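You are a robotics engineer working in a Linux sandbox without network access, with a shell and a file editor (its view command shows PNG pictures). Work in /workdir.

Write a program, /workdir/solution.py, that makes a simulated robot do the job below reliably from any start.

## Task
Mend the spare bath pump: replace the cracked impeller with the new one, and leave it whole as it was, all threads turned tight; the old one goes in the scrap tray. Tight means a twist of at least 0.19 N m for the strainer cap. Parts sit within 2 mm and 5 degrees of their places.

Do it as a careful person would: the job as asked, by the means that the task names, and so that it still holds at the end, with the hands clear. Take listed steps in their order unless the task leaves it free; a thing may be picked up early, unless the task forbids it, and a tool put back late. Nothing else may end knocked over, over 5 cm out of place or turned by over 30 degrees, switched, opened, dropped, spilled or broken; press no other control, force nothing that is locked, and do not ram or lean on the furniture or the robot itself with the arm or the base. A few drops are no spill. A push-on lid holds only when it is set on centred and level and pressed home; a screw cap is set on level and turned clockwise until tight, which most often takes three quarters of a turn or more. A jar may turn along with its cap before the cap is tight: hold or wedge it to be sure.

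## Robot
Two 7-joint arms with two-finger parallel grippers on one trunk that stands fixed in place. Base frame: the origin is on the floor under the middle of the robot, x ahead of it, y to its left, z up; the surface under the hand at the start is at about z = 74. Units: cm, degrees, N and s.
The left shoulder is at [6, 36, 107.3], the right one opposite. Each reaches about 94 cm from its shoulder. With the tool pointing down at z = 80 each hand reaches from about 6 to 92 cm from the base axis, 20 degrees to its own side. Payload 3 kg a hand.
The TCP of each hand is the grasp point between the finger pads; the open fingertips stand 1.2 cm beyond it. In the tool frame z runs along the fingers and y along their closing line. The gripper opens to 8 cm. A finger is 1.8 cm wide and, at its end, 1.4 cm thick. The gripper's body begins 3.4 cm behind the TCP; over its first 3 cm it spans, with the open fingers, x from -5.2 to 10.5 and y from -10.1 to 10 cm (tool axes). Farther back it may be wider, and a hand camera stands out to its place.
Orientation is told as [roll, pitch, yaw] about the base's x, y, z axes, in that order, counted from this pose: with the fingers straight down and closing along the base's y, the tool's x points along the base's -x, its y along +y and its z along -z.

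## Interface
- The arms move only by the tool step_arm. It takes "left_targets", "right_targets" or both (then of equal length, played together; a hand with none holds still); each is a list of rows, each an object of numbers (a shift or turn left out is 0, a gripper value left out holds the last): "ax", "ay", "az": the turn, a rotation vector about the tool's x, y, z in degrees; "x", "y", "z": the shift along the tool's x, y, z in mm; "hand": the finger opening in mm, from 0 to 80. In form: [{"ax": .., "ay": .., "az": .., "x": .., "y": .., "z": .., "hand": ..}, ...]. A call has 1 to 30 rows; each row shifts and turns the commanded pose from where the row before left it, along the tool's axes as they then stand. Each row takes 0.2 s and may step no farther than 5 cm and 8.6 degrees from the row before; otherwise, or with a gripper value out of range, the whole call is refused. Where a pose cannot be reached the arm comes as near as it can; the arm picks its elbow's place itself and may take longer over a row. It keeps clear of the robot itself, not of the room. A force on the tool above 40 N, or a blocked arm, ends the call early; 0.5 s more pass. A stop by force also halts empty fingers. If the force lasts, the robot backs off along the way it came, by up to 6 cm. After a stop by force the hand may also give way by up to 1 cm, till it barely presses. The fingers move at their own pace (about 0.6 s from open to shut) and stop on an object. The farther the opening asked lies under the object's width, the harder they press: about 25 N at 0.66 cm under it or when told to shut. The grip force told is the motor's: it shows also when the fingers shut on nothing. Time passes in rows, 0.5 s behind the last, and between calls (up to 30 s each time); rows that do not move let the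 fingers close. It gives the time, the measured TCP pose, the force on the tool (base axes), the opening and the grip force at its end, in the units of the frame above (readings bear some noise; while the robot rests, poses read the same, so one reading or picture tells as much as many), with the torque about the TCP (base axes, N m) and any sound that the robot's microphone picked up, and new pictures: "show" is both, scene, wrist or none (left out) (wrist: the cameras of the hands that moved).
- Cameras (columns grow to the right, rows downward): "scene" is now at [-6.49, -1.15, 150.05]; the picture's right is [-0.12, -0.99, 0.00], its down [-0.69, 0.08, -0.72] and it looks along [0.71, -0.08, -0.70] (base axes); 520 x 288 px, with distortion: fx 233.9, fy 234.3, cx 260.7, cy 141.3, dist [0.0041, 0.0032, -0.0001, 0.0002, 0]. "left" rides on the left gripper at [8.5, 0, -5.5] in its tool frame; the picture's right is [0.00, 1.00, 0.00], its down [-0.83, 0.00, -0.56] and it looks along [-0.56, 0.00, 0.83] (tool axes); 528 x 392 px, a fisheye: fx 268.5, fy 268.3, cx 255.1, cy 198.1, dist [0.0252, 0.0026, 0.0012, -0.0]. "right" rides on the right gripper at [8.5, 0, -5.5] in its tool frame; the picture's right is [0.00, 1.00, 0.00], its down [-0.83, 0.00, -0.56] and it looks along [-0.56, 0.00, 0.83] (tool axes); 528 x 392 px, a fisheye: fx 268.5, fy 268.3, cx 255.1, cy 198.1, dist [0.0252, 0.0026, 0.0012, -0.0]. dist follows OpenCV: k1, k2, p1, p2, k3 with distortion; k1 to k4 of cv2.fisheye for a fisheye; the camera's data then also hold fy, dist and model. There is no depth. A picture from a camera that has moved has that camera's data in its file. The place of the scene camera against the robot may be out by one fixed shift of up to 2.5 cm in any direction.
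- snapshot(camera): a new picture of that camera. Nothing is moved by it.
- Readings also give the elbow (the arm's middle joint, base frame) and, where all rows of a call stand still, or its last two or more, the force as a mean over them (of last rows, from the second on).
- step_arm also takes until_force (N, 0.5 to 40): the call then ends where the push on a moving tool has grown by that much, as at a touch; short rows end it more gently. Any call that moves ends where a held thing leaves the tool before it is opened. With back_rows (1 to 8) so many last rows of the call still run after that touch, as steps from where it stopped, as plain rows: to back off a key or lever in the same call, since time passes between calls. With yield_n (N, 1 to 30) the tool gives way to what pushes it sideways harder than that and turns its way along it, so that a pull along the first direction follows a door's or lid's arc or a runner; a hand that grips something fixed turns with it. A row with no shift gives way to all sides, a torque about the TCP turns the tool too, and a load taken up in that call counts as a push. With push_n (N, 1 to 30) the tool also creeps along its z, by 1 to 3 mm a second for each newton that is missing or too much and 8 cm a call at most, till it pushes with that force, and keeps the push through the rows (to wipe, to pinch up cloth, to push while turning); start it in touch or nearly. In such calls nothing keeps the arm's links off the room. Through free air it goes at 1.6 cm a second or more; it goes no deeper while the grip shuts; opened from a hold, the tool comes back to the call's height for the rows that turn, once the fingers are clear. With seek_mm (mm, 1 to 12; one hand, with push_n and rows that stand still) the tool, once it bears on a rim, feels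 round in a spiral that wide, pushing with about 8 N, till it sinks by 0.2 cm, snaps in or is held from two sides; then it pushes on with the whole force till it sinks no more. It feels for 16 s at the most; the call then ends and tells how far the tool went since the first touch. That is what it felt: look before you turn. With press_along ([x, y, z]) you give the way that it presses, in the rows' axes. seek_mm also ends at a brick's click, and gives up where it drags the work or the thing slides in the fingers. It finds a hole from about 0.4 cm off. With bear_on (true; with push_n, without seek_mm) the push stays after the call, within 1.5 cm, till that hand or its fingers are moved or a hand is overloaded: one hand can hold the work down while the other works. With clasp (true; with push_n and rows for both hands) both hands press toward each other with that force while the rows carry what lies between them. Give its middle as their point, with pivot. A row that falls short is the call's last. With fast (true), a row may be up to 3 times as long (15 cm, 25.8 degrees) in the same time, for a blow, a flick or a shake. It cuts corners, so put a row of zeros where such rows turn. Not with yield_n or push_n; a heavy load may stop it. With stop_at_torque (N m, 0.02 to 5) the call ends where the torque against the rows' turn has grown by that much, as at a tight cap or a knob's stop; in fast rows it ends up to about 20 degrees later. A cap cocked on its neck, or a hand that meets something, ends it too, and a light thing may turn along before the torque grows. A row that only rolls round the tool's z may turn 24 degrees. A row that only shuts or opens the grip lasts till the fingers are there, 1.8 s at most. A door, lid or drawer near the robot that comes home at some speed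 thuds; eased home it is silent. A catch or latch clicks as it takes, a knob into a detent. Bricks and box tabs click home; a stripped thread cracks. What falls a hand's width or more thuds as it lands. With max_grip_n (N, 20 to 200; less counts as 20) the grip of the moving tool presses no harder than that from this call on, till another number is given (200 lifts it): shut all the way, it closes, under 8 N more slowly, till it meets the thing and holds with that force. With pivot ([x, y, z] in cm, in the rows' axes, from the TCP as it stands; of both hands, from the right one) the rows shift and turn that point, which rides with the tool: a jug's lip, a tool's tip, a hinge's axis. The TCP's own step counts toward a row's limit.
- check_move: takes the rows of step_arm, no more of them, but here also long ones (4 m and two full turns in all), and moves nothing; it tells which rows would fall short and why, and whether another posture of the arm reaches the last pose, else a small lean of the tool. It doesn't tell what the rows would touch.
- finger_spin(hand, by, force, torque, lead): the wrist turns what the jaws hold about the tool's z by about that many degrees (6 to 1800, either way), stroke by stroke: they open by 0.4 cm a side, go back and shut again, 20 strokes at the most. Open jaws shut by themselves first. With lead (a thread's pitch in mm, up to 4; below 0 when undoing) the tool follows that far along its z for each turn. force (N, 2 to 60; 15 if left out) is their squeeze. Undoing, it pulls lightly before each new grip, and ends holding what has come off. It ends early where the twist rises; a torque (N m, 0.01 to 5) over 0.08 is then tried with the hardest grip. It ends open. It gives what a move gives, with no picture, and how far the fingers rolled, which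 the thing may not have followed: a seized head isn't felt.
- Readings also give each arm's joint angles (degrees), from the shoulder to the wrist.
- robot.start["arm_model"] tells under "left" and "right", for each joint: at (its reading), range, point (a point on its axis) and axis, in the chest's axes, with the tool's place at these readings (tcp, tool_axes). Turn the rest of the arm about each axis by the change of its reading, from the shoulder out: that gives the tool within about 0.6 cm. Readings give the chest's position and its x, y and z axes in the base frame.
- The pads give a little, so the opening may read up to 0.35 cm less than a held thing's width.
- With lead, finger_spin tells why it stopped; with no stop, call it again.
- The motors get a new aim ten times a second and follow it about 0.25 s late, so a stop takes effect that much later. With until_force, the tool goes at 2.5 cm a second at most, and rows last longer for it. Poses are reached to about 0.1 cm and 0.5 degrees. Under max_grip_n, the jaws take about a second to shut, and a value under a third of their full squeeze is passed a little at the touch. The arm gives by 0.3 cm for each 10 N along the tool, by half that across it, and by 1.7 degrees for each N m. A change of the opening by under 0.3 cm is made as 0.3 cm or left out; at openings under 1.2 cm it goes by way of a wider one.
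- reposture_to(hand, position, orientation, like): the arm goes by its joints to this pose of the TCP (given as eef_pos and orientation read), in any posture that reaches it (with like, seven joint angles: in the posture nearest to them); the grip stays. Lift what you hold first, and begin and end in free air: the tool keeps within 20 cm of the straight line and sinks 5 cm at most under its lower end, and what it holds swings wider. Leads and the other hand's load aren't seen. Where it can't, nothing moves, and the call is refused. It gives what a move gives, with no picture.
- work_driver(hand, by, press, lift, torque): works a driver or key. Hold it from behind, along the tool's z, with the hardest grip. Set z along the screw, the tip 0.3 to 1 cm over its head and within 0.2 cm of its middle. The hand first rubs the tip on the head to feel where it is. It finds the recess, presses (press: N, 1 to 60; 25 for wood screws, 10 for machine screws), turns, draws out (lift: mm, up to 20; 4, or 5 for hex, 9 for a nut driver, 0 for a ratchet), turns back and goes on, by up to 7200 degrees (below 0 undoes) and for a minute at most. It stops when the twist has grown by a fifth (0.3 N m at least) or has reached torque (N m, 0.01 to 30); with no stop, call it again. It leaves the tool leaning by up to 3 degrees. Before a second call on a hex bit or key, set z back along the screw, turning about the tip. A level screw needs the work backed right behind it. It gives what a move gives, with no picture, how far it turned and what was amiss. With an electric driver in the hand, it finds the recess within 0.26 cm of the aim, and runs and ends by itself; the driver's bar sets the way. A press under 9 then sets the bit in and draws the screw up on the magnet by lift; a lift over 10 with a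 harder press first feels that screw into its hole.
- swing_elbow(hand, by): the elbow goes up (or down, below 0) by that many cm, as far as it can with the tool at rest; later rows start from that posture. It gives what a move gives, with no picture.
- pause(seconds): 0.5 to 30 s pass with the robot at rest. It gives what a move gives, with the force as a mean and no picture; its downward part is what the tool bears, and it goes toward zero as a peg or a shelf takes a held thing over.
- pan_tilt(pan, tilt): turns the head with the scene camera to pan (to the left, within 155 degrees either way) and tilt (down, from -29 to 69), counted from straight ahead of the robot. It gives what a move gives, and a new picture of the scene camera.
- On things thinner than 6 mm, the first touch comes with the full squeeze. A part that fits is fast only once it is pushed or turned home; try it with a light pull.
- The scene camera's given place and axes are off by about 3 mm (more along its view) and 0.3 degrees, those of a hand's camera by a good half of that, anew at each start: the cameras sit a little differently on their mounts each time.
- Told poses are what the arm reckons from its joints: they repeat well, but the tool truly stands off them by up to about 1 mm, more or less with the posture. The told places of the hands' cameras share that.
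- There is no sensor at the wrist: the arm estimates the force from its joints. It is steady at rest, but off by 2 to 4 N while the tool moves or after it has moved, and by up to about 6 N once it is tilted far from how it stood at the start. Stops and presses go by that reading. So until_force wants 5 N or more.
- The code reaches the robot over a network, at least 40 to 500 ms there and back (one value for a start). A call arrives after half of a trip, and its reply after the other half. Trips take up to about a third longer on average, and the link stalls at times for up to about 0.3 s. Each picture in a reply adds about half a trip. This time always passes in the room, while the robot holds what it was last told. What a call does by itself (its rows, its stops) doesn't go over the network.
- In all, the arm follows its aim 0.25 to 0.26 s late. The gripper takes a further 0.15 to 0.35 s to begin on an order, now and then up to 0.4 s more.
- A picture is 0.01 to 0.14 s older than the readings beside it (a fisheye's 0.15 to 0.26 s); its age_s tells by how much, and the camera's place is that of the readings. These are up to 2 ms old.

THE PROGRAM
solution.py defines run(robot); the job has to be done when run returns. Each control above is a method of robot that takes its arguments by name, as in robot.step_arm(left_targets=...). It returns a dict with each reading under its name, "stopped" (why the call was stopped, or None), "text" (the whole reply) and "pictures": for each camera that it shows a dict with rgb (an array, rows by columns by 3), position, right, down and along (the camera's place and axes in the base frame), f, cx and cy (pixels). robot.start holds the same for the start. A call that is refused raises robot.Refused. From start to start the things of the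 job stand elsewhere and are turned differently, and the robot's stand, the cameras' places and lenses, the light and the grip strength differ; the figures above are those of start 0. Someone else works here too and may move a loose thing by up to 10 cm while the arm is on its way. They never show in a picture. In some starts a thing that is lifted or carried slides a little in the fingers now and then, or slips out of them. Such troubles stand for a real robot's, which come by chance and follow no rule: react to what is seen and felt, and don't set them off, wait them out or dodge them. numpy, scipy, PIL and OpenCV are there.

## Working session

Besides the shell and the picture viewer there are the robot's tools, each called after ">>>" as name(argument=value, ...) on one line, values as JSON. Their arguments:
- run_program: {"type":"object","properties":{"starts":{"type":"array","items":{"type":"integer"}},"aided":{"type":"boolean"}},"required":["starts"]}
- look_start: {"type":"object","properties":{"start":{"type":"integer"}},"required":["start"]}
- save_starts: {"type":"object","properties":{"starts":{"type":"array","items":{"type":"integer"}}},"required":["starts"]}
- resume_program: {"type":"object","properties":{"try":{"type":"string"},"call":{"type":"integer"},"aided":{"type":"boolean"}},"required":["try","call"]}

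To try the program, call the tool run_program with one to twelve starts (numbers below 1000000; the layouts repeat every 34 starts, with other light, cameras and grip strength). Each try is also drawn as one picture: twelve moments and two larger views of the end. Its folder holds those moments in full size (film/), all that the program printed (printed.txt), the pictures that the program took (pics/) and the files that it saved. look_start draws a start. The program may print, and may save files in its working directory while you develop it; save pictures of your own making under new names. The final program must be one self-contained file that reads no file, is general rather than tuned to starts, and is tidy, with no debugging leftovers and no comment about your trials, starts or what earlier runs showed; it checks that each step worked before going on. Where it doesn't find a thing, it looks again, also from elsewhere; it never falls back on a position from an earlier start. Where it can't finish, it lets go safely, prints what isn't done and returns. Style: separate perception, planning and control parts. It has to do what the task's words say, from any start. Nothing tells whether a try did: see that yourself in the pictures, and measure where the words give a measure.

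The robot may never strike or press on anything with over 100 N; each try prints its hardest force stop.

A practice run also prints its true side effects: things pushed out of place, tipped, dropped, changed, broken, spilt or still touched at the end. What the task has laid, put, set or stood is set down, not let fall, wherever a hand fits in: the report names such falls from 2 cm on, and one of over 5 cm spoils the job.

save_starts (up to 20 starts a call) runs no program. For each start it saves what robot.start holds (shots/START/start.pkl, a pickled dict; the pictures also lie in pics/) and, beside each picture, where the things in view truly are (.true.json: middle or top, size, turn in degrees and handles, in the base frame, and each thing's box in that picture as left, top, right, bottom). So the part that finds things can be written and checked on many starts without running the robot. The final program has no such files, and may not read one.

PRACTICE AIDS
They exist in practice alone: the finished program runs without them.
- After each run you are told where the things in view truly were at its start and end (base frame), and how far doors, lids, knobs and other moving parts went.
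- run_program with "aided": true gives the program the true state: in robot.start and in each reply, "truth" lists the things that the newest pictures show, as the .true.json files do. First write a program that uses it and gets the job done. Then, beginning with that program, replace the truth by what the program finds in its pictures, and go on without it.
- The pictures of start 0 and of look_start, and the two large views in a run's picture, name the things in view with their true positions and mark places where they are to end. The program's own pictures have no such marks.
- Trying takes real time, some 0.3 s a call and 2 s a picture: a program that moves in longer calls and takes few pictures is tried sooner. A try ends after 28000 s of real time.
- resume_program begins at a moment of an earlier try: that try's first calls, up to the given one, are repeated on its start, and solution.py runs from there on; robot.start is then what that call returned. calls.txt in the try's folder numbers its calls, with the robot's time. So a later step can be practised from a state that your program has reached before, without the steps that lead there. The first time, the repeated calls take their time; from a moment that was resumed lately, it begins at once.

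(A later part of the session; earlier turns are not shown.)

```bash
cd /workdir && sed -n 1,430p src/d_ctl.py
```

```text
# ======================================================================================================
# Control
# ======================================================================================================

STRAIGHT_DOWN = np.diag([-1.0, 1.0, -1.0])
SEAT_PLAY = 0.2     # how much too high a seated part may seem


class Slipped(Trouble):
    """A part has left the fingers."""


class Link:
    """The robot and its latest readings."""

    def __init__(self, robot):
        self.robot, self.reading = robot, dict(robot.start)

    def call(self, control, **arguments):
        try:
            reply = getattr(self.robot, control)(**arguments)
        except self.robot.Refused as refusal:
            raise Trouble(f"{control} was refused: {refusal}") from refusal
        self.reading.update(reply)
        return reply


class Hand:
    """One arm with its gripper and camera. It keeps track of the commanded pose, from which rows count."""

    def __init__(self, link, name):
        self.link, self.name = link, name
        self.arm = Kinematics(name, link.robot.start)
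        self.opening, self.load = 8.0, None
        self.stood = {}     # the poses in which it set parts down
        self.misplacement, self.calibrated = np.zeros(2), False
        self.pose = np.zeros(5)
        self.adopt_readings()

    def read(self, what):
        return np.array(self.link.reading[f"{self.name}_{what}"], float)

    def adopt_readings(self):
        self.axes = Rotation.from_euler("xyz", self.read("orientation"), degrees=True).as_matrix() @ STRAIGHT_DOWN
        expected = self.pose[3]
        azimuth = expected + wrap(bearing(self.axes[:, 1]) - 90.0 - expected)
        lean = math.degrees(math.atan2(self.axes[2, 0], -self.axes[2, 2]))
        self.position = self.read("eef_pos")
        self.pose = np.array([*self.position, azimuth, lean])

    def solids(self):
        return self.arm.solids(self.pose, self.read("joint angles"))

    def step(self, rows, **options):
        return self.link.call("step_arm", **{f"{self.name}_targets": rows}, **options)["stopped"]

    def go(self, goal, stride=4.5, turn=8.0, **options):
        """Move in a straight line; returns why the move was stopped, if it was."""
        change = goal - self.pose
        count = max(1, math.ceil(max(length(change[:3]) / stride, length(change[3:]) / turn)))
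        poses = self.pose + np.linspace(0, 1, count + 1)[1:, None] * change
        for batch in np.array_split(poses, math.ceil(count / 30)):
            rows, position, axes = [], self.position, self.axes
            for pose in batch:
                shift = np.round(10.0 * (pose[:3] - position) @ axes, 1)    # rows count in tenths of a millimetre
                twist = Rotation.from_matrix(axes.T @ tool_axes(pose)).as_rotvec(degrees=True)
                rows.append(dict(zip(("x", "y", "z", "ax", "ay", "az"), map(float, [*shift, *twist]))))
                position, axes = position + axes @ shift / 10.0, tool_axes(pose)
            stopped = self.step(rows, **options)
            if stopped:
                self.pose = batch[len(batch) // 2]
                self.adopt_readings()
                break
            self.pose, self.position, self.axes = batch[-1], position, axes
        self.check_load()
        return stopped

    def move(self, goal, **options):
        """Move through free air, and check that the hand got there with what it carries."""
        options.setdefault("stride", 2.5 if self.load else 4.5)
        stopped = self.go(goal, **options)
        if not stopped and length(self.read("eef_pos") - goal[:3]) > 0.5:
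            self.settle(0.0)
        if stopped or length(self.read("eef_pos") - goal[:3]) > 1.0:
            raise Trouble(f"the {self.name} arm did not get where it was sent: {stopped}")

    def feel(self, goal, force, stride=0.5):
        """Move until something pushes back; returns by how much the hand stayed short of the goal."""
        way = goal[:3] - self.pose[:3]
        self.go(goal, stride=stride, until_force=force)
        return float((goal[:3] - self.read("eef_pos")) @ way / max(length(way), 1e-6))

    def settle(self, swing=4.0):
        """Set the commanded pose anew, and bring the posture up to `swing` degrees nearer to the planned one."""
        joints = self.read("joint angles")
        change = self.arm.postures(self.pose[None])[0][0] - joints
        axes = tool_axes(self.pose)
        try:
            self.link.call("reposture_to", hand=self.name, position=self.pose[:3].tolist(),
                           orientation=Rotation.from_matrix(axes @ STRAIGHT_DOWN).as_euler("xyz", degrees=True).tolist(),
                           like=(joints + change * min(1.0, swing / max(np.abs(change).max(), 1e-6))).tolist())
            self.position, self.axes = self.pose[:3], axes
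        except Trouble:
            goal = self.pose
            self.adopt_readings()
            self.go(goal)
        self.check_load()

    def open(self, opening):
        self.load = None
        if abs(self.read("gripper_width") - opening) > 0.2:
            self.step([{"hand": 10.0 * opening}])
        self.opening = opening

    def grip(self, part):
        """Shut the jaws; returns whether they hold something as wide as the part."""
        self.step([{"hand": 0.0}])
        self.opening = float(self.read("gripper_width"))
        return self.holds(part)

    def holds(self, part):
        return abs(self.read("gripper_width") - part.width) < 0.45

    def check_load(self):
        dropped = "left the tool" in (self.link.reading.get("stopped") or "")
        if self.load and (dropped or self.read("gripper_width") < 0.5 * self.load.width):
            part, self.load = self.load, None
            raise Slipped(f"the {part.name} slipped from the fingers")

    def twist(self):
        return float(self.read("ft_torque")[2])

    def look(self):
        return View(self.link.call("snapshot", camera=self.name)["pictures"][self.name], self.misplacement)


class Job:
    def __init__(self, robot):
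        self.link = Link(robot)
        self.hands = {name: Hand(self.link, name) for name in SIDE}
        self.arms = {name: hand.arm for name, hand in self.hands.items()}
        self.layout = Layout()
        self.station = self.holder = self.worker = None
        self.home = None          # the pump's place and the direction of its barb as they were found
        self.stack = [OLD, COVER, FILTER, PUMP]    # what is in the pump; PUMP stands for the cap when screwed home
        self.seated = {}          # the height at which the holder's camera saw each of those before it was moved
        self.scrapped = False

    # ---- getting about ----

    def pump_height(self):
        return max([NECK_HEIGHT] + [part.seat + part.height for part in self.stack])

    def obstacles(self, hand, without=None, aim=None):
        layout = self.layout
        solids = furniture(layout, aim) + loose_solids(layout, without) + self.hands[OTHER[hand.name]].solids()
        if layout.pump is not None:
            solids += pump_solids(layout.pump, layout.barb, self.pump_height())
        return solids

    def travel(self, hand, goal):
        if duration(hand.pose, goal) < 0.002:
            return
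        for waypoint in plan_route(hand.arm, hand.pose, goal, hand.opening, self.obstacles(hand), hand.load):
            hand.move(waypoint)
            hand.settle(30.0 if waypoint[2] > TRAVEL - 7.0 else 5.0)

    def rest(self, hand):
        if np.abs(hand.pose - rest_pose(hand.name)).max() > 0.5:
            self.travel(hand, rest_pose(hand.name))

    def take_turn(self, hand):
        """Get the other hand out of the way, unless it holds the pump."""
        other = self.hands[OTHER[hand.name]]
        if other is not self.holder:
            self.rest(other)

    def free_hands(self):
        return [hand for hand in self.hands.values() if hand is not self.holder]

    # ---- looking ----

    def survey(self):
        """Look over the whole table from well above everything on it."""
        for hand in self.hands.values():
            hand.move(at_height(hand.pose, max(hand.pose[2], TRAVEL)))
        for hand in self.hands.values():
            hand.move(rest_pose(hand.name))
        views = []
        for outlooks in (((63, 33, 109, 20), (63, 11, 109, 20), (70, 20, 110, 0)),
                         ((52, 25, 110, 20), (55, 3, 112, 10), (66, 38, 110, 0), (68, 5, 110, 0))):
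            for hand in self.hands.values():
                for x, y, z, lean in outlooks:
                    hand.move(np.array([x, y * hand.arm.side, z, 0.0, lean]))
                    views.append(hand.look())
                hand.move(rest_pose(hand.name))
                hand.settle(30.0)
            layout = read_layout(views)
            if layout.pump is not None and layout.tray and layout.dish and layout.leaflet and layout.parts:
                break
        if layout.pump is None or not layout.tray or not layout.parts:
            raise Trouble("the pump, the new impeller or the scrap tray is nowhere to be seen")
        self.layout = layout

    def look_down_on(self, place, height):
        """A view from straight above a place, by the free hand that gets there more easily."""
        options = []
        for hand in self.free_hands():
            pose, merit = plan_overhead(hand.arm, place, height, self.obstacles(hand), hand.pose[3])
            if pose is not None:
                options.append((min(merit, 2.0) - 0.01 * length(pose[:3] - hand.pose[:3]), hand, pose))
        if not options:
            raise NoWay("no camera gets above the place to look at")
        _, hand, pose = max(options, key=lambda option: option[0])
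        self.take_turn(hand)
        self.travel(hand, pose)
        return hand.look()

    def pump_top(self):
        """The shape by which the pump is known from above in its present state, and the foot of that shape."""
        if not self.stack or self.stack[-1] in (OLD, NEW):
            return NECK, TABLE
        return SHAPES[self.stack[-1]], self.stack[-1].seat

    def find_pump(self):
        """Measure the place of the pump and the direction of its barb."""
        layout = self.layout
        for attempt in range(5):
            view = self.look_down_on(layout.pump, 104.0 + 2.0 * attempt)
            place = locate(view, *self.pump_top(), layout.pump, 12.0)
            if place is None:
                continue
            moved, layout.pump = length(place - view.eye[:2]), place
            barb, plainness = find_barb([view], place)
            if moved < 2.5 and plainness > 0.06:
                layout.barb = barb
                return
        raise Trouble("the pump is not to be made out")

    def calibrate(self, hand):
        """Find how the camera sits on the hand, by looking at the pump's cap from both ends of a stroke."""
        for _ in range(3):
            views, places = [], []
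            for turn in (STROKE / 2, 0.0, -STROKE / 2):
                self.travel(hand, raised(self.pump_pose(PUMP, turn)))
                views.append(hand.look())
                places.append(locate(views[-1], SHAPES[PUMP], TABLE, self.layout.pump, 1.5))
                if places[-1] is None:
                    return
            correction, misfit = camera_misplacement(views, places, TABLE + PUMP.height)
            if misfit < 0.06 and length(correction) < 0.7:
                hand.misplacement, hand.calibrated = hand.misplacement + correction, True
                return

    def spot(self, view, part, reach):
        """Whether a view shows a loose part standing within `reach` of its last place. Notes where it is."""
        last, floor = self.layout.parts[part]
        place = locate(view, SHAPES[part], floor, last, reach)
        if place is not None:
            self.layout.parts[part] = (place, self.layout.support(part, place))
        return place is not None

    def make_out(self, part, around, height, reach):
        """Look down for a loose part that may lie any way up: (place, tilt, the ways of its top), or None."""
        layout, view = self.layout, self.look_down_on(around, height)
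        view.blank(np.vstack([joined(circle(layout.pump, PUMP.radius), z) for z in (TABLE, self.pump_height())]))
        for corners in hand_corners(self.holder.pose) if self.holder else ():
            view.blank(corners)
        place, fit, tilt, tops = find_anyhow(view, part, layout.support(part, around), around, reach)
        return (place, tilt, tops) if fit > 0.15 and floor_gap(place[None], furniture(layout, place))[0] > -0.5 else None

    def search(self, part, last):
        """Look for a loose part from high above its last place and from all round, then from straight above what was
        seen. Notes how it lies, and returns whether it was found."""
        layout = self.layout
        for shift in ((0, 0), *circle((0, 0), 14.0, 6), *circle((0, 0), 28.0, 10)):
            with suppress(NoWay):
                found = self.make_out(part, last + shift, 104.0, 14.0)
                found = found and self.make_out(part, found[0], 96.0, 3.0)
                if found:
                    place, tilt, tops = found
                    layout.parts[part] = (place, layout.support(part, place))
                    _, expected = layout.fallen.pop(part, (0.0, []))
                    if len(tops) == 2 and len(expected) == 1:
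                        tops = [min(tops, key=lambda top: abs(wrap(top - expected[0])))]
                    if tilt:
                        layout.fallen[part] = (tilt, tops)
                    return True
        return False

    def find(self, part, last):
        if not self.search(part, last):
            raise Trouble(f"the {part.name} is not to be found")

    # ---- handling loose parts ----

    def reach(self, hand, part, place, floor):
        """The pose to take or leave a part in. If it can, the hand takes a part the way round that it left it."""
        stood = hand.stood.get(part)
        wish = (stood[3], 0.1) if stood is not None and length(stood[:2] - place) < 1.0 else (hand.pose[3],)
        return plan_reach(hand.arm, part, place, floor, self.obstacles(hand, part, place), *wish)[0]

    def take(self, hand, part):
        """Pick up a loose part, looking for it right up to the grasp. Returns False if it is out of reach."""
        for _ in range(10):
            self.take_turn(hand)
            pose = None if part in self.layout.fallen else self.reach(hand, part, *self.layout.parts[part])
            if pose is None:
                if not self.tip(hand, part):
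                    return False
                self.find(part, self.layout.parts[part][0])
                continue
            hand.open(part.opening)
            self.travel(hand, raised(pose))
            view = hand.look()
            if not (self.spot(view, part, 1.5) or self.spot(view, part, 11.0)):
                self.find(part, pose[:2])
                continue
            place, floor = self.layout.parts[part]
            if length(place - pose[:2]) > 1.2:
                continue
            if self.grasp(hand, part, joined(place, floor + part.grasp, *pose[3:])):
                del self.layout.parts[part]
                self.lift(hand, part, CARRY)
                return True
            self.find(part, place)
        raise Trouble(f"the {part.name} could not be picked up")

    def grasp(self, hand, part, pose, loose=True):
        """Go down on a part and shut the jaws on it. If that fails the hand goes back up, open.

        A loose part may have been shifted meanwhile, so it has to show between the jaws before they shut."""
        hand.move(raised(pose))
        if hand.feel(pose, 8.0) < 0.25 and (not loose or self.in_jaws(hand, part)) and hand.grip(part):
            return True
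        hand.open(part.opening)
        hand.move(raised(hand.pose))
        return False

    def in_jaws(self, hand, part):
        place, fit = find_round(hand.look(), SHAPES[part], hand.pose[2] - part.grasp, hand.pose[:2], 1.5)
        return fit > SHAPES[part].least_fit / 2 and length(place - hand.pose[:2]) < 0.9

    def tip(self, hand, part):
        """Move a fallen or hemmed-in part to a free spot. The hand takes a fallen part leaning one way and leaves it
        leaning the other way, which turns it one stage toward upright. Returns False if it is out of reach."""
        (place, floor), (tilt, tops) = self.layout.parts[part], self.layout.fallen.get(part, (0.0, []))
        held, solids = part.by_waist(tilt), self.obstacles(hand, part, place)
        plan = plan_tipping(hand.arm, held, place, floor, tops, solids)
        if plan is None:
            return False
        pose, lean = plan[:5], plan[5]
        goal = plan_tipping_spot(hand.arm, held, place, pose[3], lean, solids)
        if goal is None:
            return False
        hand.open(held.opening)
        self.travel(hand, raised(pose))
        if hand.feel(pose, 8.0) < 0.5 and hand.grip(held):
            del self.layout.parts[part]
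            self.lift(hand, held, CARRY)
            self.travel(hand, raised(goal, CARRY))
            self.lower(hand, at_height(goal, TABLE + LOWEST_GRASP + 0.3))
            hand.open(min(hand.opening + 0.6, 8.0))
            self.layout.parts[part] = (goal[:2], TABLE)
            self.layout.fallen[part] = (90.0, [goal[3] + 180.0 * (lean > 0)])
        hand.open(held.opening)
        hand.move(raised(hand.pose), stride=1.5)
        return True

    def lift(self, hand, part, by):
        hand.load = part
        hand.move(raised(hand.pose, by), stride=1.0)

    def lower(self, hand, pose):
        """Lower what the hand carries until the surface under it takes it over."""
        for force in (5.0, 8.0):
            if hand.feel(raised(pose, -0.5), force, 0.3) < 0.9:
                break

    def stand(self, hand, part, pose):
        """Set the carried part down, draw the hand back, and see how the part stands."""
        self.travel(hand, raised(pose, CARRY))
        self.lower(hand, pose)
        hand.open(part.opening if hand.holds(part) else 8.0)
        self.layout.parts[part], hand.stood[part] = (pose[:2], pose[2] - part.grasp), pose
        hand.move(raised(pose))
        if not self.spot(hand.look(), part, 3.0):
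            self.find(part, pose[:2])

    def put_aside(self, hand, part):
        """Stand the carried part on its planned spot, or on another one if that is not free."""
        solids = self.obstacles(hand, part)
        pose = self.station.spots.get(part) if hand is self.worker else None
        if pose is None or hand.arm.merit(pose[None], part.opening, solids)[0] < 0.5 or \
                floor_gap(pose[None, :2], solids)[0] < part.radius + 1.5:
            pose, _ = plan_spot(hand.arm, part, hand.pose[:2], hand.pose[3], solids)
        if pose is None:
            raise Trouble(f"there is no free spot for the {part.name}")
        self.stand(hand, part, pose)

    def put_in_tray(self, hand):
        """Stand the carried old impeller in the scrap tray if the hand reaches it, else aside."""
        for _ in range(3):
            expected = self.layout.tray[0]
            pose = self.reach(hand, OLD, expected, DISH_FLOOR)
            if pose is None:
                break
            self.travel(hand, raised(pose, CARRY))
            tray = find_dish(hand.look(), "red", expected)
            if tray is None:
                self.put_aside(hand, OLD)
                self.layout.tray = find_dish(self.look_down_on(expected, 106.0), "red", expected) or self.layout.tray
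                return
            if lies_in(expected, tray, OLD.radius + 1.0):
                self.stand(hand, OLD, pose)
                self.scrapped = lies_in(self.layout.parts[OLD][0], tray, 1.0)
                return
            self.layout.tray = tray
        self.put_aside(hand, OLD)

    def recover(self, hand, part):
        """After a slip: get the hand clear, and find where the part came to lie."""
        last = hand.pose[:2]
        hand.open(8.0)
        hand.move(raised(hand.pose, 2.0))
        if not self.holder or length(last - self.layout.pump) > 10.0:
            self.find(part, last)
        elif self.on_pump(part) is not None or not self.search(part, last):
```

```bash
cd /workdir && sed -n 431,856p src/d_ctl.py
```

```text
            self.stack.append(part)

    def carrier(self, part, goal):
        """With both arms free: the hand that is to take a loose part, and whether it reaches the goal as well."""
        solids = furniture(self.layout) + pump_solids(self.layout.pump, self.layout.barb)
        here, there = ({name: plan_reach(arm, part, place, self.layout.floor_at(place), solids)[1]
                        for name, arm in self.arms.items()} for place in (self.layout.parts[part][0], goal))
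        name = max(SIDE, key=lambda n: min(here[n], there[n]))
        direct = all(merits[name] >= min(0.8, max(merits.values())) for merits in (here, there))
        return self.hands[name if direct else max(SIDE, key=here.get)], direct

    def pass_on(self, hand, part):
        """Stand the carried part where the other hand reaches it."""
        solids = furniture(self.layout) + pump_solids(self.layout.pump, self.layout.barb)
        pose, _ = plan_spot(hand.arm, part, np.array([self.layout.pump[0] - 5.0, 0.0]), hand.pose[3],
                            self.obstacles(hand), partner=(self.arms[OTHER[hand.name]], solids))
        if pose is None:
            raise Trouble(f"there is no way to pass the {part.name} on")
        self.stand(hand, part, pose)

    def bring(self, part, goal):
        """Move a loose part one stage toward a goal. Where no arm reaches both, it changes hands on the table."""
        hand, direct = self.carrier(part, goal)
        try:
            if not self.take(hand, part):
                return
            if not direct:
                self.pass_on(hand, part)
            elif part is OLD:
                self.put_in_tray(hand)
            else:
                pose = self.reach(hand, part, goal, TABLE)
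                if pose is None:
                    self.put_aside(hand, part)
                else:
                    self.stand(hand, part, pose)
        except Slipped as slip:
            print(slip)
            self.recover(hand, part)

    def scrap(self):
        for _ in range(6):
            if self.scrapped:
                return
            self.bring(OLD, self.layout.tray[0])
        raise Trouble("the cracked impeller could not be brought into the scrap tray")

    # ---- the pump as a whole ----

    def pump_pose(self, part, turn=0.0):
        return joined(self.layout.pump, part.seat + part.grasp, self.station.work_azimuth + turn, WORK_LEAN)

    def shift_pump(self, hand, pose, goal, turn):
        """Carry the pump by its cap, just over the table, provided that it stands where it is expected."""
        self.take_turn(hand)
        hand.open(PUMP.opening)
        self.travel(hand, raised(pose))
        place = locate(hand.look(), SHAPES[PUMP], TABLE, pose[:2], 1.5)
        if place is None or length(place - pose[:2]) > 1.0 or not self.grasp(hand, PUMP, joined(place, *pose[2:])):
            return
        self.home = self.home or (place, self.layout.barb)
        arrival = joined(goal, pose[2], pose[3] + turn, pose[4])
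        try:
            self.lift(hand, PUMP, 0.7)
            hand.move(raised(arrival, 0.7), stride=1.0, turn=5.0)
            self.lower(hand, arrival)
        except Slipped as slip:
            print(slip)
        hand.open(PUMP.opening)
        self.layout.pump, self.layout.barb = hand.pose[:2], self.layout.barb + hand.pose[3] - pose[3]
        hand.move(raised(hand.pose))

    def prepare(self):
        """Stand the pump where it can be held, have the new impeller within the worker's reach, and hold the pump."""
        for _ in range(10):
            self.find_pump()
            if not (self.station and self.station.suits(self.layout.pump, self.layout.barb)):
                self.station, transfer = plan_station(self.arms, self.layout)
                self.worker = self.hands[self.station.worker]
                if transfer:
                    name, pose, turn = transfer
                    self.shift_pump(self.hands[name], pose, self.station.place, turn)
                    continue
            station = self.station = replace(self.station, place=self.layout.pump)
            station.spots = plan_spots(self.arms, self.layout, station, self.layout.barb)[0] or station.spots
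            if NEW in station.spots:
                self.fetch(NEW, station.spots[NEW][:2])
            if self.hold_pump():
                return
        raise Trouble("the pump could not be taken hold of")

    def fetch(self, part, goal):
        for _ in range(6):
            if length(self.layout.parts[part][0] - goal) < 2.0:
                return
            self.bring(part, goal)
        raise Trouble(f"the {part.name} could not be brought near the pump")

    def pump_in_place(self):
        """Whether the worker's camera shows the pump still where the station wants it."""
        place = locate(self.worker.look(), *self.pump_top(), self.layout.pump, 1.5)
        if place is None or length(place - self.layout.pump) > 0.8:
            return False
        self.layout.pump = place
        return True

    def hold_pump(self):
        """Take the pump's body in the holder's jaws, watched from above by the worker. Returns whether that worked."""
        worker, holder = self.worker, self.hands[self.station.holder]
        self.take_turn(worker)
        worker.open(CAP.opening)
        if not worker.calibrated and PUMP in self.stack:
            self.calibrate(worker)
        self.travel(worker, raised(self.pump_pose(PUMP), 11.0))
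        if not self.pump_in_place():
            return False
        holder.open(8.0)
        self.travel(holder, raised(backed_off(self.station.hold_pose(self.layout.pump)), 14.0))
        for back in (4.0, 0.0):
            if not self.pump_in_place() or holder.feel(backed_off(self.station.hold_pose(self.layout.pump), back), 8.0) > 0.4:
                break
            if back:
                holder.settle()
        else:
            if holder.grip(PUMP):
                self.holder = holder
                return True
        self.withdraw(holder)
        return False

    def withdraw(self, holder):
        holder.open(8.0)
        self.holder = None
        away = max(0.0, 4.3 - length(holder.pose[:2] - self.layout.pump))
        holder.move(backed_off(holder.pose, away), stride=1.0)
        holder.move(at_height(holder.pose, HOLD_HEIGHT + 14.0))

    def release_pump(self):
        self.travel(self.worker, raised(self.pump_pose(PUMP), 11.0))
        self.withdraw(self.holder)

    def return_pump(self):
        for _ in range(5):
            self.find_pump()
            place, turn = self.home[0], wrap(self.home[1] - self.layout.barb)
            if length(place - self.layout.pump) < 1.5 and abs(turn) < 10.0:
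                return
            solids = furniture(self.layout) + loose_solids(self.layout)
            grasp = plan_transfer(self.arms.values(), self.layout.pump, place, turn, solids)
            if grasp is None:
                break
            self.shift_pump(self.hands[grasp[0]], grasp[1], place, turn)
        raise Trouble("the pump could not be put back")

    # ---- the cap's thread ----

    def sight(self, shape, foot):
        """From above the pump: where a part in it stands, or None."""
        self.travel(self.worker, raised(self.pump_pose(PUMP)))
        return locate(self.worker.look(), shape, foot, self.layout.pump, 1.5)

    def gauge(self, part):
        """How far above its seat the holder's camera sees a part, against what it saw before the pump was opened.
        An impeller sits too deep for that."""
        if part in (OLD, NEW):
            return 0.0
        foot, _ = find_height(self.holder.look(), SHAPES[part], part.seat, self.layout.pump)
        return foot - self.seated.setdefault(part, foot)

    def grip_cap(self, turn, rise):
        worker = self.worker
        pose = raised(self.pump_pose(PUMP, turn), rise)
        worker.open(CAP.opening)
        if worker.pose[2] > pose[2] + 2.0:
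            self.travel(worker, raised(pose))
            gripped = self.grasp(worker, PUMP, pose, loose=False)
        else:
            worker.move(pose)
            gripped = worker.grip(CAP)
        if not gripped:
            raise Trouble("the fingers did not close on the cap")

    def cap_is_free(self):
        """Pull lightly on the cap: one that is off its thread comes up with the hand."""
        worker = self.worker
        pose, before = worker.pose, worker.read("eef_pos")[2]
        worker.go(raised(pose, 0.6), stride=0.2)
        if worker.read("eef_pos")[2] - before > 0.45:
            return True
        worker.go(pose, stride=0.2)
        return False

    def unscrew(self):
        """Turn the cap off its thread; it stays in the worker's fingers."""
        place = self.sight(SHAPES[PUMP], TABLE)
        if place is None:
            raise Trouble("the cap is not where the holder should have it")
        self.layout.pump = place
        rise = max(0.0, self.gauge(PUMP))
        for _ in range(30):
            self.grip_cap(-STROKE / 2, rise)
            rise = min(rise + PITCH * STROKE / 360.0, THREAD_LENGTH)
            self.worker.go(raised(self.pump_pose(PUMP, STROKE / 2), rise), turn=6.0)
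            if rise > THREAD_LENGTH - 0.12 and self.cap_is_free():
                self.stack[-1] = self.worker.load = CAP
                return
        raise Trouble("the cap does not come off")

    def twist_on(self):
        """Turn the cap on degree by degree, and return the twist that builds up.

        Each wrist's estimate wanders with side loads, so only what both feel, in opposite senses, counts."""
        hands = (self.worker, self.holder)
        before = np.array([hand.twist() for hand in hands])
        for step in range(1, 8):
            self.worker.go(self.worker.pose - [0, 0, 0, 1.0, 0])
            twist = min((np.array([hand.twist() for hand in hands]) - before) * [1, -1])
            if twist > TIGHT or twist < 0.06 * (step - 2):
                break
        return twist

    def screw_on(self):
        """Turn the cap until it stands firm; returns the twist that it bore, or 0."""
        worker, rise = self.worker, THREAD_LENGTH
        for _ in range(28):
            self.grip_cap(STROKE / 2, rise)
            rise = max(rise - PITCH * STROKE / 360.0, 0.0)
            end = raised(self.pump_pose(PUMP, -STROKE / 2), rise - 0.1)
            while worker.pose[3] > end[3] + 1.0 and worker.go(end, turn=3.0 if rise < 0.2 else 6.0, stop_at_torque=0.35):
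                twist = self.twist_on()
                if twist > TIGHT:
                    return twist
        return 0.0

    def close_pump(self):
        """Put the cap on and turn it tight. A cap that ends up too high comes off again for another go."""
        for _ in range(3):
            self.put_in(CAP)
            twist = self.screw_on()
            self.stack[-1] = PUMP
            self.worker.open(CAP.opening)
            self.worker.move(raised(self.worker.pose))
            if twist and self.gauge(PUMP) < 0.16:
                print(f"the cap is home and bore a twist of {twist:.2f} N m")
                return
            self.unscrew()
            self.take_out(CAP)
        raise Trouble("the cap does not get tight")

    # ---- the parts inside ----

    def over_pump(self, part, turn=0.0):
        """The pose in which a carried part hangs clear above the pump."""
        return at_height(self.pump_pose(part, turn), self.pump_height() + part.grasp + SAG + 1.5)

    def on_pump(self, part):
        """Where a part sits in the pump or lies askew on it, or None."""
        place = self.sight(SHAPES[part], part.seat)
        if place is None:
            place = find_patch(self.worker.look(), COLOURS[part], part.seat + part.height, self.layout.pump, 3.5)
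        return place

    def grasp_in_pump(self, part):
        self.worker.open(part.opening)
        place = self.sight(SHAPES[part], part.seat)
        above = self.gauge(part)
        pose = raised(self.pump_pose(part), above if above > SEAT_PLAY else 0.0)
        return self.grasp(self.worker, part, pose if place is None else joined(place, *pose[2:]), loose=False)

    def grasp_askew(self, part, turn):
        """Shut the wide open jaws on whatever of a part stands out above the pump."""
        worker = self.worker
        worker.open(8.0)
        place = self.on_pump(part)
        if place is None:
            return False
        pose = joined(place, *raised(self.pump_pose(part, turn), 0.7)[2:])
        self.travel(worker, raised(pose))
        if worker.feel(pose, 8.0) < 1.5 and (worker.grip(part) or worker.opening > part.width):
            return True
        worker.open(8.0)
        worker.move(raised(worker.pose))
        return False

    def take_out(self, part):
        """Take a part from the pump and set it down. If it is hard to get, it lies askew or has fallen off."""
        worker = self.worker
        for turn in (0.0, STROKE / 2, -STROKE / 2) * 2:
            try:
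                if worker.load is part or (self.grasp_askew(part, turn) if turn else self.grasp_in_pump(part)):
                    self.stack.remove(part)
                    self.lift(worker, part, max(self.over_pump(part)[2] - worker.pose[2], CARRY))
                    if part is OLD and OLD not in self.station.spots:
                        self.put_in_tray(worker)
                    else:
                        self.put_aside(worker, part)
                elif turn and self.on_pump(part) is None and self.search(part, self.layout.pump):
                    self.stack.remove(part)
            except Slipped as slip:
                print(slip)
                self.recover(worker, part)
            if part not in self.stack:
                return
        raise Trouble(f"the {part.name} could not be taken out")

    def has_sagged(self, part, short):
        """Whether a part that stopped the hand short has slid down in the fingers, and so is in its seat."""
        view = self.worker.look()
        seated, caught = (find_round(view, SHAPES[part], part.seat + rise, self.worker.pose[:2], 0.15)[1]
                          for rise in (0.0, short))
        return seated > max(caught, SHAPES[part].least_fit / 2)

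    def insert(self, part):
        """Lower the carried part into its seat and let go, trying a little to each side if it catches."""
        worker = self.worker
        hover = self.over_pump(part, STROKE / 2 * (part is CAP))
        self.travel(worker, hover)
        for nudge in [np.zeros(2), *circle((0, 0), 0.15, 4), *circle((0, 0), 0.3, 6)]:
            goal = joined(hover[:2] + nudge, part.seat + part.grasp, *hover[3:])
            worker.move(at_height(goal, worker.pose[2]))
            short = worker.feel(raised(goal, -0.2), 12.0) - 0.2
            if short < (0.18 if part is CAP else 0.3) or short > 0.75 and self.has_sagged(part, short):
                worker.open(part.opening)
                self.stack.append(part)
                return True
            worker.move(raised(worker.pose, 0.8), stride=0.5)
        worker.move(at_height(hover, worker.pose[2]))
        worker.move(hover, stride=1.0)
        return False

    def sits_home(self, part):
        worker = self.worker
        worker.move(at_height(worker.pose, max(worker.pose[2], part.seat + part.grasp + HOVER)))
        place = self.sight(SHAPES[part], part.seat)
        return place is not None and length(place - self.layout.pump) < 0.4 and self.gauge(part) < SEAT_PLAY

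    def rescue(self, part):
        """Let go of the pump to bring a part that lies out of the worker's reach near to it."""
        pose, _ = plan_spot(self.worker.arm, part, self.layout.pump, self.station.work_azimuth,
                            self.obstacles(self.worker, part))
        if pose is None:
            raise Trouble(f"there is no free spot for the {part.name}")
        self.release_pump()
        self.fetch(part, pose[:2])
        for _ in range(3):
            if self.hold_pump():
                self.seated.clear()
                return
            self.find_pump()
        raise Trouble("the pump could not be taken hold of again")

    def put_in(self, part):
        """Seat a part and see that it sits home. A cap that went on straight is left between the open jaws."""
        worker = self.worker
        for _ in range(8):
            if part in self.stack:
                if self.sits_home(part):
                    return
                self.take_out(part)
            try:
                if not self.take(worker, part):
                    self.rescue(part)
                elif not self.insert(part):
                    self.put_aside(worker, part)
                elif part is CAP:
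                    return
            except Slipped as slip:
                print(slip)
                self.recover(worker, part)
        raise Trouble(f"the {part.name} does not go into its seat")

    # ---- the job ----

    def take_apart(self):
        self.unscrew()
        for part in (CAP, FILTER, COVER, OLD):
            self.take_out(part)

    def build_up(self):
        for part in (NEW, COVER, FILTER):
            self.put_in(part)

    def clear_up(self):
        self.release_pump()
        self.scrap()
        if self.home:
            self.return_pump()
        for hand in self.hands.values():
            self.rest(hand)

    def let_go(self):
        """Leave the work safely: what is carried is set down, and the hands open and draw back."""
        for hand in sorted(self.hands.values(), key=lambda hand: hand is self.holder):
            with suppress(Trouble):
                if hand.load not in (None, PUMP):
                    self.put_aside(hand, hand.load)
            with suppress(Trouble):
                if hand is self.holder:
                    self.withdraw(hand)
                elif hand.load:
                    hand.feel(at_height(hand.pose, TABLE + hand.load.grasp - 0.5), 6.0)
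                hand.open(max(hand.opening, min(hand.opening + 2.0, 8.0)))
                hand.feel(raised(hand.pose, min(HOVER, max(0.0, TRAVEL - hand.pose[2]))), 15.0)
                self.rest(hand)

    def steps(self):
        return [("find the things on the table", self.survey),
                ("take hold of the pump", self.prepare),
                ("take the cracked impeller out", self.take_apart),
                ("fit the new impeller, the cover and the filter", self.build_up),
                ("turn the strainer cap tight", self.close_pump),
                ("leave the cracked impeller in the scrap tray and the pump in its place", self.clear_up)]


def run(robot):
    job = Job(robot)
    steps = job.steps()
    try:
        while steps:
            steps[0][1]()
            steps.pop(0)
    except Trouble as trouble:
        print(f"Stopped, because {trouble}. Not done: {'; '.join(name for name, _ in steps)}.")
        job.let_go()
    else:
        print("The pump is mended.")
```

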